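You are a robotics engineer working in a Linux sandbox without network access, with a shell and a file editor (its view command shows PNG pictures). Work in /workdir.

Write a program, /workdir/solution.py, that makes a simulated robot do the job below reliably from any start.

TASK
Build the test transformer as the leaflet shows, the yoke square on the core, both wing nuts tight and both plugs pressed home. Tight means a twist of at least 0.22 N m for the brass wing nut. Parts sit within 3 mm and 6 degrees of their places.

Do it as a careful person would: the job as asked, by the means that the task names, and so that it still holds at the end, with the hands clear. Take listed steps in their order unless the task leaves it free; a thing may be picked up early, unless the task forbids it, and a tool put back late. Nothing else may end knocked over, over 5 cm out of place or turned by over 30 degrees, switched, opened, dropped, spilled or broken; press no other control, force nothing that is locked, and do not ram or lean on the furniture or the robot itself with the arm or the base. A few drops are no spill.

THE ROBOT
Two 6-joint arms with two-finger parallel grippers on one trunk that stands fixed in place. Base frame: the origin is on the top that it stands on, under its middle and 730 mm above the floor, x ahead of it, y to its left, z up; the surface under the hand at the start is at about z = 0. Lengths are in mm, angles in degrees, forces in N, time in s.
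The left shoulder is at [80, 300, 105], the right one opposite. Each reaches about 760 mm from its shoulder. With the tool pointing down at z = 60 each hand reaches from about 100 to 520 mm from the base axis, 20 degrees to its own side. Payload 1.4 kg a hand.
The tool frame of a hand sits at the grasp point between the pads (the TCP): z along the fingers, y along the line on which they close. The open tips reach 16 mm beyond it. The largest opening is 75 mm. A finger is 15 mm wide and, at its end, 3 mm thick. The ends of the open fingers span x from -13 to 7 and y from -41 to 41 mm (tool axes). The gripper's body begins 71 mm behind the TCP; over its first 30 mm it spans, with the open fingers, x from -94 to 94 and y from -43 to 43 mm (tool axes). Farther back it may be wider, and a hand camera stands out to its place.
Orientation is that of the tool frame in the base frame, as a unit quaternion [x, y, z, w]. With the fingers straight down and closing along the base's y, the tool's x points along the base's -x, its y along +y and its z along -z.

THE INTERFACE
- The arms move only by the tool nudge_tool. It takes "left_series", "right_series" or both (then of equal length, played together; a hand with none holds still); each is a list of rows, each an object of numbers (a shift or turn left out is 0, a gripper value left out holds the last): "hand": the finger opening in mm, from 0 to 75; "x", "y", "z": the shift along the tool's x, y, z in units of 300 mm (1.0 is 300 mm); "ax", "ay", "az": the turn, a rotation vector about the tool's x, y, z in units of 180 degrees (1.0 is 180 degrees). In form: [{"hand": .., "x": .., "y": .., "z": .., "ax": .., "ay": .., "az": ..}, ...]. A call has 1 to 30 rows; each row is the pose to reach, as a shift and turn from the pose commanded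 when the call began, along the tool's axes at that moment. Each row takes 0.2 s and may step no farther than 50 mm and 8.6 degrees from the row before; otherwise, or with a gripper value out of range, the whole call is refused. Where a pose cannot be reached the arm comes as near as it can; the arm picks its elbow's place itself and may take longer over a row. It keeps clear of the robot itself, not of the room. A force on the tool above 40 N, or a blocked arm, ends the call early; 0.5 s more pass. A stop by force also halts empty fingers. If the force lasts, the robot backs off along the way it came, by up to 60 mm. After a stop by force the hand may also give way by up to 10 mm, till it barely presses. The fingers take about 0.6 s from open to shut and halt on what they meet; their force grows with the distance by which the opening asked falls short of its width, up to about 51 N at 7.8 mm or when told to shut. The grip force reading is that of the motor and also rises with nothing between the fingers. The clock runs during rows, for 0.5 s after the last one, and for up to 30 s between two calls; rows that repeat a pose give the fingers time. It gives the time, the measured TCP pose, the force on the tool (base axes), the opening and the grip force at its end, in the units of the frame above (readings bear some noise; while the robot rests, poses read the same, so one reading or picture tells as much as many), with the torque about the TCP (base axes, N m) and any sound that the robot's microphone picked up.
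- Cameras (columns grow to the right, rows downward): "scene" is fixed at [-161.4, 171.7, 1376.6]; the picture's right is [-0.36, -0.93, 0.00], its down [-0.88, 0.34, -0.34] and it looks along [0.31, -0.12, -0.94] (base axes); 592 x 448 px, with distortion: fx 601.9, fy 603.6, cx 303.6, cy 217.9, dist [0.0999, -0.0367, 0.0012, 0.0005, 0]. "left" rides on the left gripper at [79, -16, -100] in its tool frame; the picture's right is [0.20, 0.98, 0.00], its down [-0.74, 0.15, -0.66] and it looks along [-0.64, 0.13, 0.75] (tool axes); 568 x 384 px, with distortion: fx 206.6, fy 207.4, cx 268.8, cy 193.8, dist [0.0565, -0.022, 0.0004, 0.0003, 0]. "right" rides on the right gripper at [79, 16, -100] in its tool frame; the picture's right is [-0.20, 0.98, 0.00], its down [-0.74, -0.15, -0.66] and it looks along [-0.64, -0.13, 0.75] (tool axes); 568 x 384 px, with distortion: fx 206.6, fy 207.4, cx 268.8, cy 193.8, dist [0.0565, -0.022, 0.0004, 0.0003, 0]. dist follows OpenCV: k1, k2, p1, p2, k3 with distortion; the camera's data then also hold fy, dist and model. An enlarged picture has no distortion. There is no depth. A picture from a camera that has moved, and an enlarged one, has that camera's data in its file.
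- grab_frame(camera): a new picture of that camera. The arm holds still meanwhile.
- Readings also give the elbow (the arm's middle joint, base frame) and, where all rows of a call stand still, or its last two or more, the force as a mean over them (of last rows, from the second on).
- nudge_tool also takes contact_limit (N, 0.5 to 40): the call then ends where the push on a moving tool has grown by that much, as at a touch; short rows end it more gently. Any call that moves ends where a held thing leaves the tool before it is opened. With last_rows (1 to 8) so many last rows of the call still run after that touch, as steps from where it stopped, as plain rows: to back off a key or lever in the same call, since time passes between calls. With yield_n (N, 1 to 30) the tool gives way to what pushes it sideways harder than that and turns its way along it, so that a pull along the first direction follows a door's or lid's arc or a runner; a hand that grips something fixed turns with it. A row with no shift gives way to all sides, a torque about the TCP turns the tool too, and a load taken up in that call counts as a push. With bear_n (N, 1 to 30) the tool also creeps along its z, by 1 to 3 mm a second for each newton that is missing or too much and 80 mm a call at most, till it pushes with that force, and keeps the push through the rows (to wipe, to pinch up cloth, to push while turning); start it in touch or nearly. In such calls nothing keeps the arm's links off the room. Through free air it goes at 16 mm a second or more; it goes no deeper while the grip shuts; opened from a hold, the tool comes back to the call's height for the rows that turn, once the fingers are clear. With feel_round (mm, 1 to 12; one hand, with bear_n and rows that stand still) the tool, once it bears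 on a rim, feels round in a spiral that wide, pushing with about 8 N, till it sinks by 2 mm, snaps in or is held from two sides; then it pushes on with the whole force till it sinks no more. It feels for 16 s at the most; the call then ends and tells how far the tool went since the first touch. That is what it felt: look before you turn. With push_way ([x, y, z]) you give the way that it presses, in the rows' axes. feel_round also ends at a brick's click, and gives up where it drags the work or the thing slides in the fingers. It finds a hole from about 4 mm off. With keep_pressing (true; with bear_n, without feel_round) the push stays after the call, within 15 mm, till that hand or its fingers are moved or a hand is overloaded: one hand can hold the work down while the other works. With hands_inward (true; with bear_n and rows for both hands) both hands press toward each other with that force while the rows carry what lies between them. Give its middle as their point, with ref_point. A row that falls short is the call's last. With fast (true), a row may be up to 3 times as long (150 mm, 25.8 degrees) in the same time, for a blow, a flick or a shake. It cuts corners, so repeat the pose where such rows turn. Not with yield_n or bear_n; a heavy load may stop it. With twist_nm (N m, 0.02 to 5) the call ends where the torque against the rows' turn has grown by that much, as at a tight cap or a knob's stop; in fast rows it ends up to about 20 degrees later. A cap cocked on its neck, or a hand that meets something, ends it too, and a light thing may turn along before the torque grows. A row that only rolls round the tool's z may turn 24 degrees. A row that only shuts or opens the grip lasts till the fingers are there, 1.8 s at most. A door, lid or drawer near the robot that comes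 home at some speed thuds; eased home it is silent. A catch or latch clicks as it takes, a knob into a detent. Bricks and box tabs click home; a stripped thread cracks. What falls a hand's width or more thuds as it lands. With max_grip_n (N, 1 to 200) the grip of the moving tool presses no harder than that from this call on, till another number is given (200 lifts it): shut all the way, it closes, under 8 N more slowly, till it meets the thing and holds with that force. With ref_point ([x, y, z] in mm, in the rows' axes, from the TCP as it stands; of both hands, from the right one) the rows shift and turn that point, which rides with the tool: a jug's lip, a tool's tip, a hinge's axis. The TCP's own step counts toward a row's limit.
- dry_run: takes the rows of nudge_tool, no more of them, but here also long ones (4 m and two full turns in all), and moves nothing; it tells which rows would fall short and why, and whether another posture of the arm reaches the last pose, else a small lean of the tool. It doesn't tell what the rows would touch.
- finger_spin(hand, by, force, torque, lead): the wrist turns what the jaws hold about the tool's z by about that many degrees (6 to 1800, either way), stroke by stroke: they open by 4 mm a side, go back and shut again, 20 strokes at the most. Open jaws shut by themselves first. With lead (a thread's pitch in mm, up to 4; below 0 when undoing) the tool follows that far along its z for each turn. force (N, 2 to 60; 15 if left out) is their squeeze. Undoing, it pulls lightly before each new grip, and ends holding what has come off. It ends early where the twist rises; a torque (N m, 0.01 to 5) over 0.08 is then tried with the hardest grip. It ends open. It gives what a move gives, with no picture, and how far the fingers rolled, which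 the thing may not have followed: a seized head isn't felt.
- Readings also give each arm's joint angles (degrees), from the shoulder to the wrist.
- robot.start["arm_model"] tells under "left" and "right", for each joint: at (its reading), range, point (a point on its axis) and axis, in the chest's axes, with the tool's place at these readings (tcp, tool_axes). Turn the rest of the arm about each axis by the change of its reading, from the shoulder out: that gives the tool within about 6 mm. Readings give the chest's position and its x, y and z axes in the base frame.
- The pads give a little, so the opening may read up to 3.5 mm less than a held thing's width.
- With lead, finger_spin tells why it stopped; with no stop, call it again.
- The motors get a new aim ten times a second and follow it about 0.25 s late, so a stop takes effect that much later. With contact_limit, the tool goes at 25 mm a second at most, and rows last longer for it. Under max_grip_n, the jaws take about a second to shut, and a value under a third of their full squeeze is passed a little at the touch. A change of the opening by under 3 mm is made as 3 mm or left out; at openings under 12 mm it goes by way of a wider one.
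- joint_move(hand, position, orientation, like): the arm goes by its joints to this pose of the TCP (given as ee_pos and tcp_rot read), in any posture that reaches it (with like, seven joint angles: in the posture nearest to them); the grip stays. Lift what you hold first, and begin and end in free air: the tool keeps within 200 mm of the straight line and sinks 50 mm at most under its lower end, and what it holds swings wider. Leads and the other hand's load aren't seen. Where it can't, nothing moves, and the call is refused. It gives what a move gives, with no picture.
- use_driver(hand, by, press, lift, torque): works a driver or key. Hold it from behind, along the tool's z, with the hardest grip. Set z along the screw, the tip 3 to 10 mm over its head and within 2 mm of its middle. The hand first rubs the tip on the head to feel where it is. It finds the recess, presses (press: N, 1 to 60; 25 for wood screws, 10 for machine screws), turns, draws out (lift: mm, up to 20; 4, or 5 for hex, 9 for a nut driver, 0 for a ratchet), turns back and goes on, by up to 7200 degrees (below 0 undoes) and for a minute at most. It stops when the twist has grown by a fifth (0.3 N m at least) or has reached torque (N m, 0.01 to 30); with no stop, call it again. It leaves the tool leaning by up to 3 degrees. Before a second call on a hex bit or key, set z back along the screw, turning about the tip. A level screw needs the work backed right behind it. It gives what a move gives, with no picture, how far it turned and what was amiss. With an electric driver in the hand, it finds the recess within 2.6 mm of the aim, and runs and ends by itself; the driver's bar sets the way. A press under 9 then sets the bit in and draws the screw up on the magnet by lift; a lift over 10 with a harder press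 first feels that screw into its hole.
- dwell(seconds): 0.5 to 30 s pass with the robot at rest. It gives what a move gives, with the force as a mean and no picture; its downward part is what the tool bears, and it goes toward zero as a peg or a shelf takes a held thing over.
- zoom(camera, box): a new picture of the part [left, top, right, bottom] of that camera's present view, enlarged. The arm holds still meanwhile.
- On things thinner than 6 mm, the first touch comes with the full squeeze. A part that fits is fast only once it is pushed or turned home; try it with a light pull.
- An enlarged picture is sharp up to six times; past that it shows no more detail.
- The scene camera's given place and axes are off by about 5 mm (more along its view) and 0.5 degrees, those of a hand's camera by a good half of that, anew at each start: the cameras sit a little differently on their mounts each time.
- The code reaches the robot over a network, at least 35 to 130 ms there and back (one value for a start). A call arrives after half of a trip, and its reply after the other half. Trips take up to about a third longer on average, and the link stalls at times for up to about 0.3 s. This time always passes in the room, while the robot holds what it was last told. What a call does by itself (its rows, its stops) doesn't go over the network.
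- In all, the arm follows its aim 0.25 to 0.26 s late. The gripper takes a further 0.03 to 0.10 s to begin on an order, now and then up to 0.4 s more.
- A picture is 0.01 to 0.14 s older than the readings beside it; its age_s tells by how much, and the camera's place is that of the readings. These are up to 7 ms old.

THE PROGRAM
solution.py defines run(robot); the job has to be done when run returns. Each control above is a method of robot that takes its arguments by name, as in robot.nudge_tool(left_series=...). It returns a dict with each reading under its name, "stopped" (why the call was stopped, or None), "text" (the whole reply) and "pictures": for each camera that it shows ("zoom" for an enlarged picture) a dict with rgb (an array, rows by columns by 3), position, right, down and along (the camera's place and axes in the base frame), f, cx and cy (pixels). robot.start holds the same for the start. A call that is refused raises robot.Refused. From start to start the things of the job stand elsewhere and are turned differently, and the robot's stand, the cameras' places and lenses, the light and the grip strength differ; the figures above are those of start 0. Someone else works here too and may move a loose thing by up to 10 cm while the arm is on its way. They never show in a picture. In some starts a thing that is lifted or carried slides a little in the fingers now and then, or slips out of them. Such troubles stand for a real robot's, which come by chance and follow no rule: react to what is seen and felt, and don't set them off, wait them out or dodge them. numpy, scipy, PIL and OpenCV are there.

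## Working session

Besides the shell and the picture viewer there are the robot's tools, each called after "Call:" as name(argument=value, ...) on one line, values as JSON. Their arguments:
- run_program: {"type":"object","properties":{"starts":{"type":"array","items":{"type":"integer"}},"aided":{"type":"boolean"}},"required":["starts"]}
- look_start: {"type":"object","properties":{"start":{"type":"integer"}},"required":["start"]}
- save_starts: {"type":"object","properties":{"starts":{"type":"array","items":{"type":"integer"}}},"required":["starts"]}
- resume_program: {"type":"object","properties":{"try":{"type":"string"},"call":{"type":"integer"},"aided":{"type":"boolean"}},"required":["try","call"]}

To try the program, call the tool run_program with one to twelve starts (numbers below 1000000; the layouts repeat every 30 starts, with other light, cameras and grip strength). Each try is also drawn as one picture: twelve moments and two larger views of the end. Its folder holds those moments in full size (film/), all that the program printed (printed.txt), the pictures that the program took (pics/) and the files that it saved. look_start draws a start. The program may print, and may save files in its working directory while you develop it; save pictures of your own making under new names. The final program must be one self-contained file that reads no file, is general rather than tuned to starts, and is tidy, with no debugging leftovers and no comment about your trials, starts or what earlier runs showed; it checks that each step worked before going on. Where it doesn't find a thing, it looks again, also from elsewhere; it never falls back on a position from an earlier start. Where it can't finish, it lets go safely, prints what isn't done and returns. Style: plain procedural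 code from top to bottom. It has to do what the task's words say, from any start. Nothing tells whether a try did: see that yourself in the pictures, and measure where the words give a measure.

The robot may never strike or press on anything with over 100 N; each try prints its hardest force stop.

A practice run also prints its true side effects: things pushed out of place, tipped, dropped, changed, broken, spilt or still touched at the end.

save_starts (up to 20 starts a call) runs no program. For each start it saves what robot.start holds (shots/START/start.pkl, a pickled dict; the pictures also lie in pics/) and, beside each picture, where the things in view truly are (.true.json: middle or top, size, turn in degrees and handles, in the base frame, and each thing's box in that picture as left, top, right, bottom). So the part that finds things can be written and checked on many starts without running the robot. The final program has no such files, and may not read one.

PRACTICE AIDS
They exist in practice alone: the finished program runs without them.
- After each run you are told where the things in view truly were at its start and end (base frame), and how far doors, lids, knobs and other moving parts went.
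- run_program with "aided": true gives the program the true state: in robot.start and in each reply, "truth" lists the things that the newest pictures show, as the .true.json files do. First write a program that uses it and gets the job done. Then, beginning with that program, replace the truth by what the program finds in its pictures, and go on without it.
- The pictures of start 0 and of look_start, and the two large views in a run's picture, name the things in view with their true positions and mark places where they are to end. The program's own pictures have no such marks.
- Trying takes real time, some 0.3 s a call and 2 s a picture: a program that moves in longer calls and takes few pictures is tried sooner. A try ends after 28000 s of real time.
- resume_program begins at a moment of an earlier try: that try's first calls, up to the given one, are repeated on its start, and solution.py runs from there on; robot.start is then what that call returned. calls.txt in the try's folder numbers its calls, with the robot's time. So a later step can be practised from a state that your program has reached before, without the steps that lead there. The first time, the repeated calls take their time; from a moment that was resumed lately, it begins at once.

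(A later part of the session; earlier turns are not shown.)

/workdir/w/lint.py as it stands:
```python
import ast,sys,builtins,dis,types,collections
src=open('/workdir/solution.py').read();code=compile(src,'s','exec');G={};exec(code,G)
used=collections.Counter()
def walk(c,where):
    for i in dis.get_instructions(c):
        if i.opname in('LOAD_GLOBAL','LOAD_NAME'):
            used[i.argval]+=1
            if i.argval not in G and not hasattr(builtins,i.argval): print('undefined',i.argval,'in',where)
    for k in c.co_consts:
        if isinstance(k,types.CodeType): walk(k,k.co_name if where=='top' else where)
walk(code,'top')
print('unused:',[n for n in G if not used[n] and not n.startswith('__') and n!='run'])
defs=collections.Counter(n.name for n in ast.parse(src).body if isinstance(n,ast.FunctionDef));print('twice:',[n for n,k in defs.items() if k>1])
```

```bash
cd /workdir; ls; wc -l src/*; cat mk.sh; cat w/full.py; cat w/logger.py
```

```text
mk.sh
pics
runs
shots
solution.py
src
src_009
src_011
src_012
src_013
start0
w
   107 src/00_head.py
   124 src/10_shapes.py
    26 src/15_parts.py
   134 src/20_fit.py
   173 src/25_paint.py
   130 src/30_arm.py
   152 src/40_room.py
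   132 src/50_move.py
    87 src/60_look.py
   280 src/65_find.py
   211 src/70_grips.py
   359 src/75_handle.py
   198 src/80_nuts.py
   105 src/90_build.py
  2218 total
#!/bin/bash
# mk.sh [experiment.py]: builds solution.py
cd /workdir
if [ -n "$1" ]; then cat src/*.py w/logger.py "$@" > solution.py; else cat src/*.py > solution.py; fi
python3 w/lint.py; wc -l solution.py
class Cap(Exception): pass
_logged=logged
def logged(robot):
    out=_logged(robot)
    def guard(f):
        def g(**k):
            if S.get('time',0)>CAP_T or len(LOG)>CAP_N: raise Cap()
            return f(**k)
        return g
    out.nudge_tool=guard(out.nudge_tool);return out
CAP_T,CAP_N=1150,620
_fit_part=fit_part
FAILED=[]
def fit_part(name,*place):
    ok=_fit_part(name,*place)
    if not ok and KINDS[name] in SMALL:
        print('GAVE UP',name);FAILED.append(name)
        for side in SIDES: free_hand(side)
        return True
    return ok
_run=run
def run(robot):
    if int(abs(robot.start['left_ee_pos'][0])*10)%2 and SWAP: STEPS[7:]=STEPS[9:]+STEPS[7:9];print('PLUGS FIRST')
    try: _run(logged(robot))
    except Cap: print('CAPPED')
    except Exception: print(traceback.format_exc())
    finally:
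        snap('end');save_log()
        try:
            r=robot.dwell(seconds=.5);note_readings(r);a=S['right']['reading'];settle('right',r['right_joint angles']);b=S['right']['reading'];open_to('right',50)
            builtins.print('settle',miss_of(b,a),miss_of(S['right']['reading'],a))
        except Exception as e: builtins.print('settle',repr(e)[:200])
        builtins.print('\n'.join([l[:90] for l in NOTES if any(k in l for k in('WRONG','FELL','PUSH','HEARD','Traceback','Not done','is built','SNAP end','GAVE','CAPPED','PLUGS'))][-14:]))
SWAP=True


# ---- development logging
import pickle, time, types, traceback, builtins, io
LOG = []
NOTES = []
def print(*a, **k):
    f = io.StringIO(); builtins.print(*a, file=f, end=''); NOTES.append('%4d ' % len(LOG) + f.getvalue())
def logged(robot):
    out = types.SimpleNamespace(start=robot.start, Refused=robot.Refused)
    def wrap_(name):
        def f(**k):
            t = time.time(); c = time.process_time()
            r = getattr(robot, name)(**k)
            LOG.append(dict(name=name, args=k, reply={a: b for a, b in r.items() if a != 'pictures'},
                            pics={c: {a: b for a, b in p.items() if a != 'rgb'} for c, p in r.get('pictures', {}).items()},
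                            real=time.time() - t, cpu=c, aim={s: S[s].get('aim') for s in SIDES if s in S}))
            if 'heard' in r.get('text', ''): print('HEARD', r['text'][r['text'].index('heard'):][:40].split('\n')[0])
            return r
        return f
    for n in ('nudge_tool', 'zoom', 'grab_frame', 'dwell', 'joint_move', 'dry_run', 'finger_spin'):
        setattr(out, n, wrap_(n))
    return out
def snap(tag):
    st = {k: v for k, v in S.items() if k != 'robot'}
    st['parts'] = {n: {k: v for k, v in p.items() if k != 'shape'} for n, p in S['parts'].items()}
    pickle.dump(st, open('state_%d.pkl' % len(LOG), 'wb')); print('SNAP', tag, 't', S['time'])
def save_log():
    pickle.dump(LOG, open('log.pkl', 'wb')); open('notes.txt', 'w').write('\n'.join(NOTES) + '\n')
np.set_printoptions(precision=2, suppress=True, linewidth=170)
```

```bash
cd /workdir; cat src/00_head.py src/15_parts.py src/70_grips.py
```

```text
"""Builds the test transformer of the leaflet with two arms and their hand cameras.

Every part is a small solid model whose edges are fitted to enlarged pictures. The
fits also calibrate the arms, whose readings are off by degrees, and guide each part
onto its place. Lengths are in mm, angles in degrees, poses are 4 x 4 matrices.
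"""
from contextlib import suppress
from functools import lru_cache

import cv2
import numpy as np
from scipy.spatial import ConvexHull
from scipy.spatial.transform import Rotation

cv2.setNumThreads(1)
EYE = np.eye(4)
SIDES = ("left", "right")
S = {}  # all that is known at present: readings, commands, calibration, parts


# ---------------------------------------------------------------- poses

def shift(x=0.0, y=0.0, z=0.0):
    pose = np.eye(4)
    pose[:3, 3] = x, y, z
    return pose


def turn(axis, degrees):
    i, j = {"x": (1, 2), "y": (2, 0), "z": (0, 1)}[axis]
    pose = np.eye(4)
    pose[i, i] = pose[j, j] = np.cos(np.radians(degrees))
    pose[j, i] = np.sin(np.radians(degrees))
    pose[i, j] = -pose[j, i]
    return pose


def inv(pose):
    back = np.eye(4)
    back[:3, :3] = pose[:3, :3].T
    back[:3, 3] = -pose[:3, :3].T @ pose[:3, 3]
    return back


def apply(pose, points):
    return np.asarray(points, float) @ pose[:3, :3].T + pose[:3, 3]


def from_six(six):
    """The pose of a shift and a rotation vector."""
    pose = shift(*six[:3])
    pose[:3, :3] = cv2.Rodrigues(np.radians(np.asarray(six[3:], float)))[0]
    return pose


def to_six(pose):
    return np.r_[pose[:3, 3], np.degrees(Rotation.from_matrix(pose[:3, :3]).as_rotvec())]


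def carry(pose):
    """The matrix that takes a small shift and turn from a pose's own frame into the outer one."""
    x, y, z = np.radians(pose[:3, 3])
    matrix = np.kron(np.eye(2), pose[:3, :3])
    matrix[:3, 3:] = np.array([[0, -z, y], [z, 0, -x], [-y, x, 0]]) @ pose[:3, :3]
    return matrix


def spread(*deviations):
    return np.diag(np.square(deviations, dtype=float))


def between(a, b, share):
    return a @ from_six(share * to_six(inv(a) @ b))


def apart(a, b):
    """How far two poses are from each other: (mm, degrees)."""
    six = to_six(inv(a) @ b)
    return norm(six[:3]), norm(six[3:])


def miss_of(pose, place):
    """The shift and the turn, along the base's axes, that take a place to a pose."""
    return np.r_[(pose - place)[:3, 3], to_six(pose @ inv(place))[3:]]


def moved(pose, six):
    """A pose shifted, and turned about its own origin, along the base's axes."""
    return shift(*pose[:3, 3]) @ from_six(six) @ shift(*-pose[:3, 3]) @ pose


def norm(v):
    return np.linalg.norm(v, axis=-1)


def unit(v):
    return v / np.maximum(norm(v), 1e-9)[..., None]


def wrap(degrees, period=360.0):
    return (degrees + period / 2) % period - period / 2


def bearing(v):
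    return np.degrees(np.arctan2(v[1], v[0]))


# ---------------------------------------------------------------- the parts and how they may lie

MAT = 10.0
ROUND, HALF, QUARTER = range(0, 360, 15), range(0, 180, 12), range(0, 90, 15)
ON_SIDE = [turn("y", 90), turn("x", 90), turn("x", -90), turn("x", 180)]


def resting(shape, attitude=EYE, raised=0.0):
    """The pose in which a model lies on the mat in this attitude."""
    return shift(0, 0, MAT + raised - apply(attitude, shape["edges"][:, :3])[:, 2].min()) @ attitude


def rests(kind):
    """How a part may lie, the usual ways first: (pose, the turns about the vertical that differ)."""
    shape = SHAPES[kind]
    if kind in ("plate", "bar"):
        return [(resting(shape, raised=12), HALF), (resting(shape), HALF)]
    if kind.endswith("coil"):
        return [(resting(shape, attitude), ROUND) for attitude in (EYE, *ON_SIDE)]
    if kind.endswith("plug"):
        return [(resting(shape, turn("y", 90)), ROUND), (resting(shape, raised=1), HALF), (resting(shape, turn("x", 90)), ROUND)]
    if kind == "nut":
        return [(resting(shape), HALF)] + [(resting(shape, turn("y", 90) @ turn("z", a)), ROUND) for a in (19.5, -19.5)]
    return [(resting(shape), QUARTER if kind == "spacer" else HALF)]


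# ---------------------------------------------------------------- choosing a grip

ALONG_X, ALONG_Y, ALONG_Z = turn("z", 90), EYE, turn("x", 90)
COIL_SITES = ([(shift(x, 0, z) @ ALONG_Y, 56, (x != 0) * 8 + (z < 9) * 8) for x in (0, -16, 16) for z in (48.75, 1.25)]
              + [(shift(x, y, 25) @ ALONG_Z, 50, 8) for x, y in ((0, 20), (0, -20), (18, 0), (0, 0))])
# Where the pads may meet a part: (a frame whose y is the line on which they close, the width there, a cost).
SITES = {"spacer": [(shift(0, 0, 6) @ way, 48, 0) for way in (ALONG_X, ALONG_Y)],
         "red coil": COIL_SITES, "blue coil": COIL_SITES,
         "plate": [(shift(0, y, 4.5) @ ALONG_X, 48, abs(y) / 4) for y in (0, -20, 20)],
         "yoke": [(shift(0, 0, 17) @ ALONG_X, 26, 0)],
         "bar": [(shift(0, 0, 6) @ ALONG_X, 22, 0)],
         "nut": [(shift(0, 0, 14), 34, 0)],
         "lying nut": [(shift(x, 0, 5.5) @ ALONG_Z, 11, 0) for x in (-4.6, 4.6)],
         "bridging plug": [(shift(0, 0, 15), 32, 0), (shift(0, 0, 17) @ ALONG_X, 13, 3)],
         "lamp plug": [(shift(0, 0, 10), 32, 0), (shift(0, 0, 11) @ ALONG_X, 13, 3)]}
# The points of a pad (x, z) that may come to lie on a site; the farther from its edges, the better.
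PAD = [(-2, 0), (-1, 4), (0, 7)] + [(x, z) for z in (9, 10, 11, 12, 13) for x in (-3, 0, 3)]
ROOMY, NARROW = 13, 6  # by how much the fingers open beyond a part's width


@lru_cache(maxsize=None)
def grips(kind):
    """All grips on a kind of part: the tool's poses in its frame, the widths and the costs."""
    rows = [(site @ turn("y", angle) @ turn("z", flip) @ shift(-x, 0, -z), width, cost + (z / 6.5) ** 2 + abs(x) / 6)
            for site, width, cost in SITES[kind] for angle in range(0, 360, 5) for flip in (0, 180)
            for x, z in ([(0.5, 12.5)] if kind == "lying nut" else PAD)]
    return tuple(np.array(column) for column in zip(*rows))


def lying_nut(name, pose):
    return S["parts"][name]["kind"] == "nut" and pose[2, 2] < 0.7


def strain(side, tools, rises):
    """What it costs an arm to have the tool at these poses and above them; infinite where it can't."""
    spare = np.min([leeway(joints_for(side, shift(0, 0, rise) @ tools)) for rise in rises], axis=0)
    tilt = np.degrees(np.arccos(np.clip(-tools[..., 2, 2], -1, 1)))
    return np.where((spare > 2.5) & (tilt < 80), 0.5 * np.maximum(9 - spare, 0) + (tilt / 35) ** 2, np.inf)


def crowding(side, tools, openings, things, rises):
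    """What it costs to have the arm this near to things, here and on its way up; infinite where it touches."""
    links = np.min([link_gaps(side, np.nan_to_num(joints_for(side, shift(0, 0, rise) @ tools)), things)
                    for rise in {rises[0], rises[-1]}], axis=0)
    costs = np.where(links > 8, np.maximum(18 - links, 0) / 2, np.inf)
    for opening in np.unique(openings):
        own, balls = openings == opening, hand_balls(side, min(opening, 75))
        least = np.min([gaps(balls, shift(0, 0, rise) @ tools[own], things[1:], 6) for rise in rises], axis=0)
        free = (least > 0.2) & (gaps(balls, tools[own], things[:1], 1) > -0.3)
        costs[own] += np.where(free, 5 * (1 - least / 6) ** 2, np.inf)
    return costs


def above_mat(tools, widths):
    tips = np.array([(x, s, z) for x, z in ((6, 16), (-5, 16), (-75, -45), (97, -107)) for s in (-1, 1)], float)
    heights = tools[..., 2, [0, 2]] @ tips[:, [0, 2]].T + tools[..., 2, 3:]
    return heights.min(-1) - np.abs(tools[..., 2, 1]) * (widths / 2 + 5) > MAT - 0.3


def cheapest(costs, more):
    """The index with the least cost once a further cost is added, which is only worked out where it matters."""
    order = np.argsort(costs)[:np.isfinite(costs).sum()]
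    best, least = None, np.inf
    for first in range(0, min(len(order), 6000), 150):
        some = order[first:first + 150]
        if costs[some[0]] >= least:
            break
        totals = costs[some] + more(some)
        if totals.min() < least:
            best, least = some[totals.argmin()], totals.min()
    return best, least


def things_around(side, name):
    """The obstacles for planning: the other arm will make way."""
    things = obstacles(side, [name])
    return things[:1] + things[3:]


def choose_grip(side, name, start, goals, entry, goal_costs=0.0):
    """The best grip for taking a part from a pose to one of the goals: (cost, side, tool in the part, width, goal)."""
    goals = shift(0, 0, 20) @ start[None] if goals is None else goals
    part = S["parts"][name]
    tools, widths, costs = grips("lying nut" if lying_nut(name, start) else part["kind"])
    itself = (part["shape"], inv(start))
    over_mat = abs(start[1, 3] - stand_pose()[1, 3]) < 425
    for bad_side, bad, penalty in part["bad grips"]:
        costs = costs + penalty * (bad_side == side) * ((tools[:, :3, :3] * bad[:3, :3]).sum((1, 2)) > 2.85)
    costs = costs + np.where(above_mat(start @ tools, widths) | (not over_mat), strain(side, start @ tools, (0, 60)), np.inf)
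    tools, widths, costs = (column[np.isfinite(costs)] for column in (tools, widths, costs))
    ends = goals[:, None] @ tools
    costs = np.where(above_mat(ends, widths), costs + strain(side, ends, (0, entry + 25)), np.inf)
    overlook = ends[..., 2, :3] @ (S[side]["mount"][:3, 3] - (0, 0, 10))
    costs += np.where(overlook > 12, np.maximum(75 - overlook, 0) / 6 + 8 * (overlook < 45), np.inf)
    costs += np.reshape(goal_costs, (-1, 1))
    things = things_around(side, name)

    def more(some):
        goal, grip = np.unravel_index(some, costs.shape)
        taking = crowding(side, start @ tools[grip], widths[grip] + NARROW, things, (0, 12, 30, 60))
        taking += np.minimum(crowding(side, start @ tools[grip], widths[grip] + 30, things, (60, 80, 105)), 20)
        taking += crowding(side, start @ tools[grip], widths[grip] + 14, things[:1] + [itself], (0, 12))
        leaving = crowding(side, ends[goal, grip], widths[grip] + NARROW, things, np.arange(0, entry + 20, 14))
        if lying_nut(name, start):
            leaving += crowding(side, ends[goal, grip] @ shift(0, 0, -16), widths[grip] + NARROW, things, (0, 25))
        return taking + np.maximum(leaving, crowding(side, ends[goal, grip], widths[grip], things, (0,)))

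    best, cost = cheapest(costs.ravel(), more)
    if best is None:
        return np.inf, side, None, None, None
    goal, grip = np.unravel_index(best, costs.shape)
    far_side = (start[1, 3] + goals[goal][1, 3] - 2 * stand_pose()[1, 3]) * (-1 if side == "left" else 1)
    return cost + 4 * (far_side > 0), side, tools[grip], widths[grip], goals[goal]


def free_spots(name, near):
    """Places on the mat with room to put a part down and take it anew: in turn handy for one arm and for both."""
    part, things = S["parts"][name], things_around("left", name)[1:]
    places = np.array([stand_pose() @ shift(x, y, 25) for x in range(-115, 111, 25) for y in range(-385, 386, 35)])
    room = gaps(np.zeros((1, 4)), places, things, 170) - min(np.ptp(part["shape"]["corners"], axis=0).max() / 2, 45)
    spans = np.array([norm(places[:, :2, 3] - SHOULDER[side][:2, 3]) for side in SIDES])
    costs = np.maximum(70 - room, 0) + 0.08 * norm(places[:, :2, 3] - near[:2])
    spots, usable = [], room > 15
    for strain_ in (0.2 * np.abs(spans.min(0) - 290), 0.4 * spans.max(0)) * 2:
        if usable.any():
            spots.append(places[np.where(usable, costs + strain_, np.inf).argmin(), :2, 3])
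            usable &= norm(places[:, :2, 3] - spots[-1]) > 55
    return spots


def stops_at(name, spot):
    """The poses in which a part may be left at this place, clear of other things."""
    part = S["parts"][name]
    ways = [rest for rest, _ in rests(part["kind"]) if rest[2, 3] < MAT + 0.1 or part["kind"] not in ("plate", "bar")]
    stops = np.array([shift(*spot) @ turn("z", angle) @ shift(*-apply(rest, part["shape"]["corners"].mean(0))[:2]) @ rest
                      for rest in (ways[:1] if "plug" in name else ways) for angle in range(0, 360, 30)])
    return stops[gaps(held_balls(part["shape"], EYE), stops, things_around("left", name)[1:]) > 8]


def stages_at(name, spot, goals, entry):
    """The poses in which a part may be left here on its way to the goals, and what going on from them costs.

    A lying nut is left on the rim of its hub, from where it tips upright.
    """
    part = S["parts"][name]
    if lying_nut(name, part["pose"]):
        leans = np.array([30, -30, 35, -35] * 24)
        stops = [shift(*spot, 2) @ turn("z", k // 4 * 15) @ resting(part["shape"], turn("y", lean))
                 for k, lean in enumerate(leans)]
        return np.array(stops), np.abs(leans) - 30.0
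    stops = stops_at(name, spot)
    onward = np.array([min(choose_grip(side, name, stop, goals, entry)[0] for side in SIDES) for stop in stops])
    good = stops[np.isfinite(onward)]
    nearness = [min((apart(stop, other)[1] for other in good), default=np.inf) for stop in stops]
    return stops, np.minimum(onward, 60 + np.array(nearness) / 3)


def plan(name, goals, entry):
    """The next move that brings a part toward one of its goals, or None, and whether it ends there.

    Where no grip suits both ends, the part is first put down elsewhere, turned or stood up.
    """
    start = S["parts"][name]["pose"]
    direct = min((choose_grip(side, name, start, goals, entry) for side in SIDES), key=lambda move: move[0])
    best, least = (direct[1:], True), direct[0]
    takers = [side for side in SIDES if least > 22 and np.isfinite(choose_grip(side, name, start, None, 0)[0])]
    for rank, spot in enumerate(free_spots(name, start[:3, 3]) if takers else []):
        if least < 25 + 10 * rank:
            break
        stops, onward = stages_at(name, spot, goals, entry)
        for side in takers if np.isfinite(onward).any() else []:
            move = choose_grip(side, name, start, stops, 35, onward)
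            if move[0] < least:
                best, least = (move[1:], False), move[0]
    return best if np.isfinite(least) else (None, False)


def plan_push(side, name):
    """A push with shut fingers that gives a cramped part more room: the tool's pose at its start, and its shift."""
    part = S["parts"][name]
    things, points = things_around(side, name), held_balls(part["shape"], EYE)
    middle = apply(part["pose"], part["shape"]["corners"].mean(0))
    outline = apply(part["pose"], points[:, :3]) - middle
    funnel = np.array([(0, 0, z, radius) for z, radius in ((30, 0), (60, 25), (100, 60))], float)
    slants = [(tilt, 0) for tilt in (-15, 0, 12, 24, 36)] + [(10, lean) for lean in (-35, -20, 20, 35)]
    turns = np.array([pointing(heading, *slant) for heading in range(0, 360, 15) for slant in slants])
    pushes = []
    for angle in range(0, 360, 15):
        way = turn("z", angle)[:3, 0]
        behind = -(outline @ way)[np.abs(outline @ turn("z", angle)[:3, 1]) < 12].min()
        for length in (25, 45, 70):
            passed = gaps(points, np.array([shift(*way * d) @ part["pose"] for d in np.linspace(0, length, 8)]), things[1:])
            end = middle + way * length
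            room = min(passed[-1], 20) + 0.4 * gaps(funnel, shift(*end[:2])[None], things[1:], 40)[0] - 0.05 * length
            inside = np.minimum(end[:2] - board_area()[0], board_area()[1] - (60, 0) - end[:2]).min()
            if passed.min() > min(passed[0], 3) - 1.5:
                pushes.append((room + 0.4 * min(inside - 45, 0), way, behind, length))
    for _, way, behind, length in sorted(pushes, key=lambda push: -push[0])[:25]:
        tools = np.vstack([shift(*(middle - way * (behind + d))[:2], MAT + 5) @ turns @ shift(0, 0, -14) for d in (8, 15)])
        costs = strain(side, tools, (0, 50))
        tools, costs, shut = tools[np.isfinite(costs)], costs[np.isfinite(costs)], np.zeros(np.isfinite(costs).sum(), int)
        costs += crowding(side, tools, shut, things + [(part["shape"], inv(part["pose"]))], (0, 15, 30, 50))
        for along in np.linspace(0, length + 7, 4)[1:]:
            tools, shut, costs = (column[np.isfinite(costs)] for column in (tools, shut, costs))
            later = shift(*way * along) @ tools
            costs += strain(side, later, (0,)) + crowding(side, later, shut, things, (0,))
        if np.isfinite(costs).any():
            return tools[costs.argmin()], way * (length + 7)
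    return None, None
```

```bash
cd /workdir; cat src/75_handle.py
```

```text
# ---------------------------------------------------------------- taking and leaving parts

def tips_height(tool):
    return apply(tool, [(6, 0, 16), (-5, 0, 16)])[:, 2].min()


def room_to_open(side, name, tool, width):
    """How wide the fingers may open round a part without touching its neighbours."""
    things = things_around(side, name)[1:]
    for opening in range(min(width + ROOMY, 75), width + NARROW, -2):
        balls = hand_balls(side, opening)
        if min(gap(balls, shift(0, 0, rise) @ tool, things) for rise in (0, 12, 30)) > (opening - width) / 2 - 2:
            return opening
    return width + NARROW


def above(side, tool, height):
    """The pose that much over this one, or as far over it as the arm reaches."""
    heights = [h for h in np.arange(height, 0, -4.0) if leeway(joints_for(side, shift(0, 0, h) @ tool)) > 0.5]
    return shift(0, 0, max(heights, default=0)) @ tool


def rise(side, height):
    return glide(side, above(side, tool_at(side), height), 14)


def holding(side):
    """Whether the fingers are as far apart as the held part is wide."""
    arm = S[side]
    return bool(arm["holds"]) and -5 < arm["width"] - arm["held width"] < 3


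def held_pose(side):
    return tool_at(side) @ S[side]["grip"]


def over_stand(pose):
    return (np.abs(apply(inv(stand_pose()), pose[:3, 3])[:2]) < (60, 115)).all()


def lift_off(side):
    """Raises the held part from the mat, or off the legs of the core."""
    pose = held_pose(side)
    return rise(side, max(45, 130 - pose[2, 3]) if over_stand(pose) else 45)


def let_go(side, pose, height):
    """Takes the load off the arm, leaves the part at this pose, and raises the hand."""
    arm = S[side]
    name, arm["holds"] = arm["holds"], None
    play(side, [arm["joints"]])
    open_to(side, room_to_open(side, name, tool_at(side), arm["held width"]), 2)
    S["parts"][name].update(pose=pose, last=pose[:3, 3])
    if abs(tool_at(side)[2, 1]) > 0.7:
        glide(side, tool_at(side) @ shift(0, 0, -16), 5)
    rise(side, height)


def blame(side, name, grip, penalty):
    """Makes a grip that has failed dearer from now on."""
    S["parts"][name]["bad grips"].append((side, grip, penalty))
    return False


def pick(side, name, grip, width):
    """Takes a part up with this grip, after a look from above and one from near. Tells whether it is held."""
    arm, part = S[side], S["parts"][name]
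    planned, opening = part["pose"], room_to_open(side, name, part["pose"] @ grip, width)
    top = apply(planned, part["shape"]["corners"])[:, 2].max() - tips_height(planned @ grip)
    part["last"] = planned[:3, 3]
    park(other_side(side))
    if not travel(side, joints_for(side, shift(0, 0, min(60, top + 45)) @ planned @ grip), opening):
        return blame(side, name, grip, 20)
    for unsure, height in ((5.0, top + 5), (2.0, 0)):
        if not see_part(side, name, unsure) and height:
            part["pose"] = None
            part["refuted"].append(planned[:3, 3])
            return False
        part["pose"] = nearest_alike(part["kind"], part["pose"], planned)
        if max(apart(planned @ grip, part["pose"] @ grip)) > 14:
            print("   elsewhere", apart(planned @ grip, part["pose"] @ grip))
            return False
        if glide(side, shift(0, 0, height) @ part["pose"] @ grip, 10 if height else 6):
            rise(side, 40)
            return blame(side, name, grip, 20)
    print("   at part", to_six(inv(part["pose"] @ grip) @ tool_at(side)), (tool_at(side) - part["pose"] @ grip)[2, 3].round(1))
    arm.update({"holds": name, "held width": width, "taken at": grip, "source": part["pose"]})
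    note_grip(side, inv(tool_at(side)) @ part["pose"], 0.0)
    open_to(side, 0, 4)
    print("   closed", name, arm["width"], "of", width)
    if not holding(side):
        let_go(side, part["pose"], 50)
        if not see_part(side, name, 8.0):
            part["pose"] = None
        return blame(side, name, grip, 5)
    part["pose"] = None
    lift_off(side)
    return holding(side) and see_held(side) or blame(side, name, grip, 5)


def nearest_alike(kind, pose, other):
    """Of the poses in which a part looks the same as in this one, that which is nearest to the other."""
    alike = [pose @ turn("z", angle) for angle in range(0, 360, PERIODS.get(kind, 180))]
    return min(alike, key=lambda pose: apart(pose, other)[1])


def carry_to(side, pose):
    """Carries the held part to this pose in free air."""
    return travel(side, joints_for(side, pose @ inv(S[side]["grip"]))) and holding(side)


def bear_down(side, pose, forces):
    """Lowers the held part to this pose, pressing with one force after the other. Gives how far it stays above."""
    arm = S[side]
    tool, point = pose @ inv(arm["grip"]), arm["grip"][:3, 3]
    path = line(side, tool_at(side), tool, 9)
    for force in forces:
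        force += WEIGHTS.get(arm["holds"], 0)
        if play(side, path + [path[-1]], loads=[downward(0)] * len(path) + [downward(force)], point=point):
            break
        print("   borne", force, miss_of(held_pose(side), pose))
        if (held_pose(side) - pose)[2, 3] < 0.8:
            break
        path = path[-1:]
    return (held_pose(side) - pose)[2, 3]


def placing_costs(side, poses, entry):
    """What it costs to bring the held part to these poses as it now sits in the hand; infinite where it can't."""
    arm = S[side]
    tools, things = poses @ inv(arm["grip"]), things_around(side, arm["holds"])
    least = np.min([gaps(hand_balls(side, arm["held width"]), shift(0, 0, rise) @ tools, things, 6)
                    for rise in np.arange(0, entry + 1, 14)], axis=0)
    spare = np.min([leeway(joints_for(side, shift(0, 0, rise) @ tools)) for rise in (0, entry + 12)], axis=0)
    return np.where((least > -1.5) & (spare > 0.5), 6 - least + np.maximum(6 - spare, 0), np.inf)


def put_down(side, pose):
    """Sets the held part on the mat. Tells whether it did."""
    if not carry_to(side, above(side, pose @ inv(S[side]["grip"]), 55) @ S[side]["grip"]):
        return False
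    see_held(side)
    if not np.isfinite(placing_costs(side, pose[None], 10)[0]):
        return False
    bear_down(side, shift(0, 0, -3) @ pose, [1.0])
    if holding(side):
        let_go(side, level(pose, MAT) if pose[2, 2] > 0.7 and "nut" in S[side]["holds"] else pose, 60)
    return not S[side]["holds"]


def free_hand(side):
    """Empties a hand after a step has gone wrong: puts down what it holds, or notes where that fell."""
    arm = S[side]
    name = arm["holds"]
    for _ in range(3):
        if holding(side):
            if over_stand(held_pose(side)) or held_pose(side)[2, 3] < 45:
                lift_off(side)
            park(other_side(side))
            see_held(side, 3.0)
            stops = [stop for spot in free_spots(name, arm["source"][:3, 3]) for stop in stops_at(name, spot)]
            stops = np.array([arm["source"]] * (not over_stand(arm["source"])) + stops).reshape(-1, 4, 4)
            costs = placing_costs(side, stops, 25) + np.linspace(0, 6, len(stops))
            if np.isfinite(costs).any():
                put_down(side, stops[costs.argmin()])
    if arm["holds"] and not holding(side):
        fell, arm["holds"] = held_pose(side), None
        note("FELL " + name, fell[:3, 3])
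        S["parts"][name].update(pose=None, last=fell[:3, 3])
        open_to(side, arm["held width"] + NARROW)
        rise(side, 40)
        if over_stand(fell):
            see_fallen(side, name, fell)


def see_fallen(side, name, pose):
    """Looks for a part on the stand, straight under the pose at which it left the hand."""
    shape, fits = S["parts"][name]["shape"], []
    if "nut" in name and see_nut(side, name, shift(0, 0, 162 - pose[2, 3]) @ pose, 8.0) is not None:
        return
    picture = frame_part(side, shape, shift(0, 0, -30) @ pose, 45)
    back, screens = inv(camera_of(picture)), screens_for(picture)
    depths, doubt = depth_map(picture, screens), planar_doubt(shape, pose, 4, 4, 5, 7, 7, 7)
    for height in np.arange(pose[2, 3], 25, -11.0):
        fits.append(match(shape, back @ shift(0, 0, height - pose[2, 3]) @ pose, picture, screens, doubt, 0.7, depths))
    fit = max(fits, key=lambda fit: fit["worth"] * min(1, fit["seen"] + 0.4), default=None)
    note("fallen " + name, fit)
    if fit and fit["worth"] > 0.62:
        S["parts"][name]["pose"] = camera_of(picture) @ fit["pose"]


def push(name):
    """Looks at a cramped part and pushes it into the open. Tells whether that gave anything to go on with."""
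    part = S["parts"][name]
    side, before = near_side(part["pose"][:3, 3]), part["pose"]
    part["last"] = before[:3, 3]
    park(other_side(side))
    if go_and_see(side, before[:3, 3], (170, 210, 250)) and not see_part(side, name, 5.0):
        part["pose"] = None
    if part["pose"] is None or norm((part["pose"] - before)[:3, 3]) > 10:
        return True
    tool, way = plan_push(side, name)
    if tool is None or not travel(side, joints_for(side, shift(0, 0, 50) @ tool), 0):
        return False
    note("PUSH " + name, way)
    if not glide(side, tool):
        glide(side, shift(*way) @ tool, 6)
        glide(side, shift(*way - 4 * unit(way)) @ tool)
    part.update(pose=None, last=part["last"] + way)
    rise(side, 60)
    open_to(side, 60)
    return True


def make_room(name):
    """Helps a part that can't be gripped: pushes it, or else moves a loose neighbour. Tells whether it could."""
    if push(name):
        return True
    place = S["parts"][name]["pose"][:3, 3]
    near = sorted((norm(part["pose"][:3, 3] - place), other) for other, part in S["parts"].items()
                  if other != name and other in LOOSE and part["seat"] is None and part["pose"] is not None)
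    for other in [other for distance, other in near if distance < 130]:
        start = S["parts"][other]["pose"]
        for spot in free_spots(other, start[:3, 3]):
            cost, side, grip, width, stop = min((choose_grip(side, other, start, stops_at(other, spot), 35) for side in SIDES),
                                                key=lambda move: move[0])
            if np.isfinite(cost):
                if pick(side, other, grip, width):
                    put_down(side, stop)
                free_hand(side)
                return True
        if push(other):
            return True
    return False


# ---------------------------------------------------------------- guiding a part onto its seat

def see_pair(eye, name, pose, doubt, base):
    """Sees a part near this pose and the base that it goes on in one picture. Gives both poses, or None."""
    shape, below = S["parts"][name]["shape"], S["parts"][base]
    margin = 14 if S["parts"][name]["kind"] in SMALL else 30
    picture = frame_part(eye, shape, shift(0, 0, -margin / 2) @ pose, margin)
    camera, screens = camera_of(picture), screens_for(picture, [name, base])
    back = inv(camera)
    upper = match(shape, back @ pose, picture, screens + [(below["shape"], back @ below["pose"], -0.7)], doubt, 0.7)
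    note("pair " + name, upper)
    if upper["met"] < 0.55 or upper["worth"] < 0.35:
        return None
    doubt = 2 * sight_doubt(eye, picture["joints"], below["pose"]) + (base != "stand") * spread(0.6, 0.6, 0.4, 0.4, 0.4, 1.5)
    lower = match(below["shape"], back @ below["pose"], picture, screens + [(shape, upper["pose"], 0.7)], doubt, 0.55)
    note("pair " + base, lower)
    if lower["met"] < 0.6 or lower["count"] < 20:
        return None
    return camera @ upper["pose"], camera @ lower["pose"]


def compare(side, eye, base, seat):
    """The pose of the held part's seat as the holding arm reckons it, or None if that doesn't show."""
    arm = S[side]
    doubt = grip_doubt(side, 1.0) + (eye != side) * spread(2, 2, 2, 0.7, 0.7, 0.7)
    pair = see_pair(eye, arm["holds"], held_pose(side), doubt, base) if holding(side) else None
    if pair is None and holding(side) and see_held(side, 3.0):
        pair = see_pair(eye, arm["holds"], held_pose(side), doubt, base)
    if pair is None:
        return None
    note_grip(side, inv(tool_at(side)) @ pair[0])
    return held_pose(side) @ inv(pair[0]) @ pair[1] @ seat


def thread_on(side, eye, base, seat, entry):
    """Dabs with the held part till it has dipped below the entry, the height at which it could catch.

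    Each miss is seen and made up for in the next dab. Gives the seat's pose once the part is in line.
    """
    arm, offset, random = S[side], np.zeros(6), np.random.default_rng(int(S["time"]))
    corners = S["parts"][arm["holds"]]["shape"]["corners"] * (0.5, 0.8, 0)
    for attempt in range(16):
        place = compare(side, eye, base, seat)
        if place is None:
            return None
        miss, height = miss_of(held_pose(side), place), (apply(held_pose(side), corners) - apply(place, corners))[:, 2].max()
        if attempt and abs(height - entry) < 3.5:  # it is known to rest at the entry, which tells how far off it is
            sight = (held_pose(side) - camera_at(eye))[:3, 3]
            place = shift(*sight / sight[2] * (height - entry)) @ place
            miss = miss_of(held_pose(side), place)
        print("   dab", attempt, "miss", miss, "height %.1f" % height, "entry", entry)
        if attempt and (height < entry - 3.5 and norm(miss[:2]) < 2.5 if entry else miss[2] < 1.5 and norm(miss[:2]) < 1.2):
            return place
        if "plug" in arm["holds"] and attempt > 3 and norm(miss[:2]) < 0.6:
            return place
        if attempt:
            offset = np.clip(offset - 0.6 * miss * (1, 1, 0, 1, 1, 1), -3, 3)
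        stray = np.r_[random.normal(0, min(0.08 * attempt, 0.9), 2), 0, 0, 0, 0]
        tool = moved(place, offset + stray) @ inv(arm["grip"])
        lifted = shift(0, 0, max(entry + 5 - miss[2], 0)) @ tool_at(side)
        over, down = shift(0, 0, entry + 4) @ tool, shift(0, 0, entry - (8 if entry else 3)) @ tool
        path = line(side, tool_at(side), lifted, 9)[-1:] + line(side, lifted, over, 6) + line(side, over, down, 4)
        if play(side, path):
            return None
    return None


def watch(eye, name, pose):
    """Brings a hand's camera to where it sees a part on the stand from the front and from its own side."""
    near = S["parts"][name]["kind"] in SMALL
    way = unit(np.array([5, -4 if eye == "left" else 4, -5]))
    return go_and_see(eye, pose[:3, 3], (190, 230, 270) if near else (270, 300, 240), way)


def set_on(side, base, seat, entry):
    """Brings the held part onto its seat and leaves it there. Tells whether it did."""
    name, goal = S[side]["holds"], S["parts"][base]["pose"] @ seat
    if not (carry_to(side, shift(0, 0, entry + 12) @ goal) and see_held(side)):
        return False
    snap("over " + name)
    eyes = [other_side(side), side] if name in ("yoke", "bar") else [side, other_side(side)]
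    for eye in (eyes[0], eyes[0], eyes[1]):
        if not holding(side) or not np.isfinite(placing_costs(side, goal[None], entry)[0]):
            return False
        if eye != side and not watch(eye, name, shift(0, 0, entry / 2) @ goal):
            continue
        see_stand(eye, (0, 0.6 * (goal - stand_pose())[1, 3], 100), 125)
        place = thread_on(side, eye, base, seat, entry)
        if place is None:
            continue
        if push_in(side, eye, base, seat, place) if "plug" in name else bear_down(side, place, (1.5, 4, 8)) < 2:
            if holding(side):
                let_go(side, held_pose(side) if "plug" in name else goal, max(entry + 20, 40))
                return True
    return False


def seen_on(eye, name, base):
    """The pose of a part in the frame of its base, as a hand's camera sees both from where it is; or None."""
    part = S["parts"][name]
    doubt = 2 * sight_doubt(eye, S[eye]["joints"], part["pose"]) + spread(1, 1, 2.5, 1, 1, 1.5)
    pair = see_pair(eye, name, part["pose"], doubt, base)
    return None if pair is None else inv(pair[1]) @ pair[0]


def inspect(eye, name, base):
    """Looks at a part on its base, if need be from elsewhere too. Gives its pose in the base's frame, or None."""
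    part = S["parts"][name]
    seen = seen_on(eye, name, base)
    for side in (eye, other_side(eye)):
        if seen is None and park(other_side(side)) and watch(side, name, part["pose"]):
            seen = seen_on(side, name, base)
    part["pose"] = None if seen is None else S["parts"][base]["pose"] @ seen
    return seen


def sits(name, seen, seat):
    """Whether a part that was seen at this pose is on its seat."""
    miss = miss_of(nearest_alike(S["parts"][name]["kind"], seen, seat), seat)
    print("   sits?", name, miss)
    return norm(miss[:2]) < 2.2 and abs(miss[2]) < 2.0 and norm(miss[3:]) < 4.0
```

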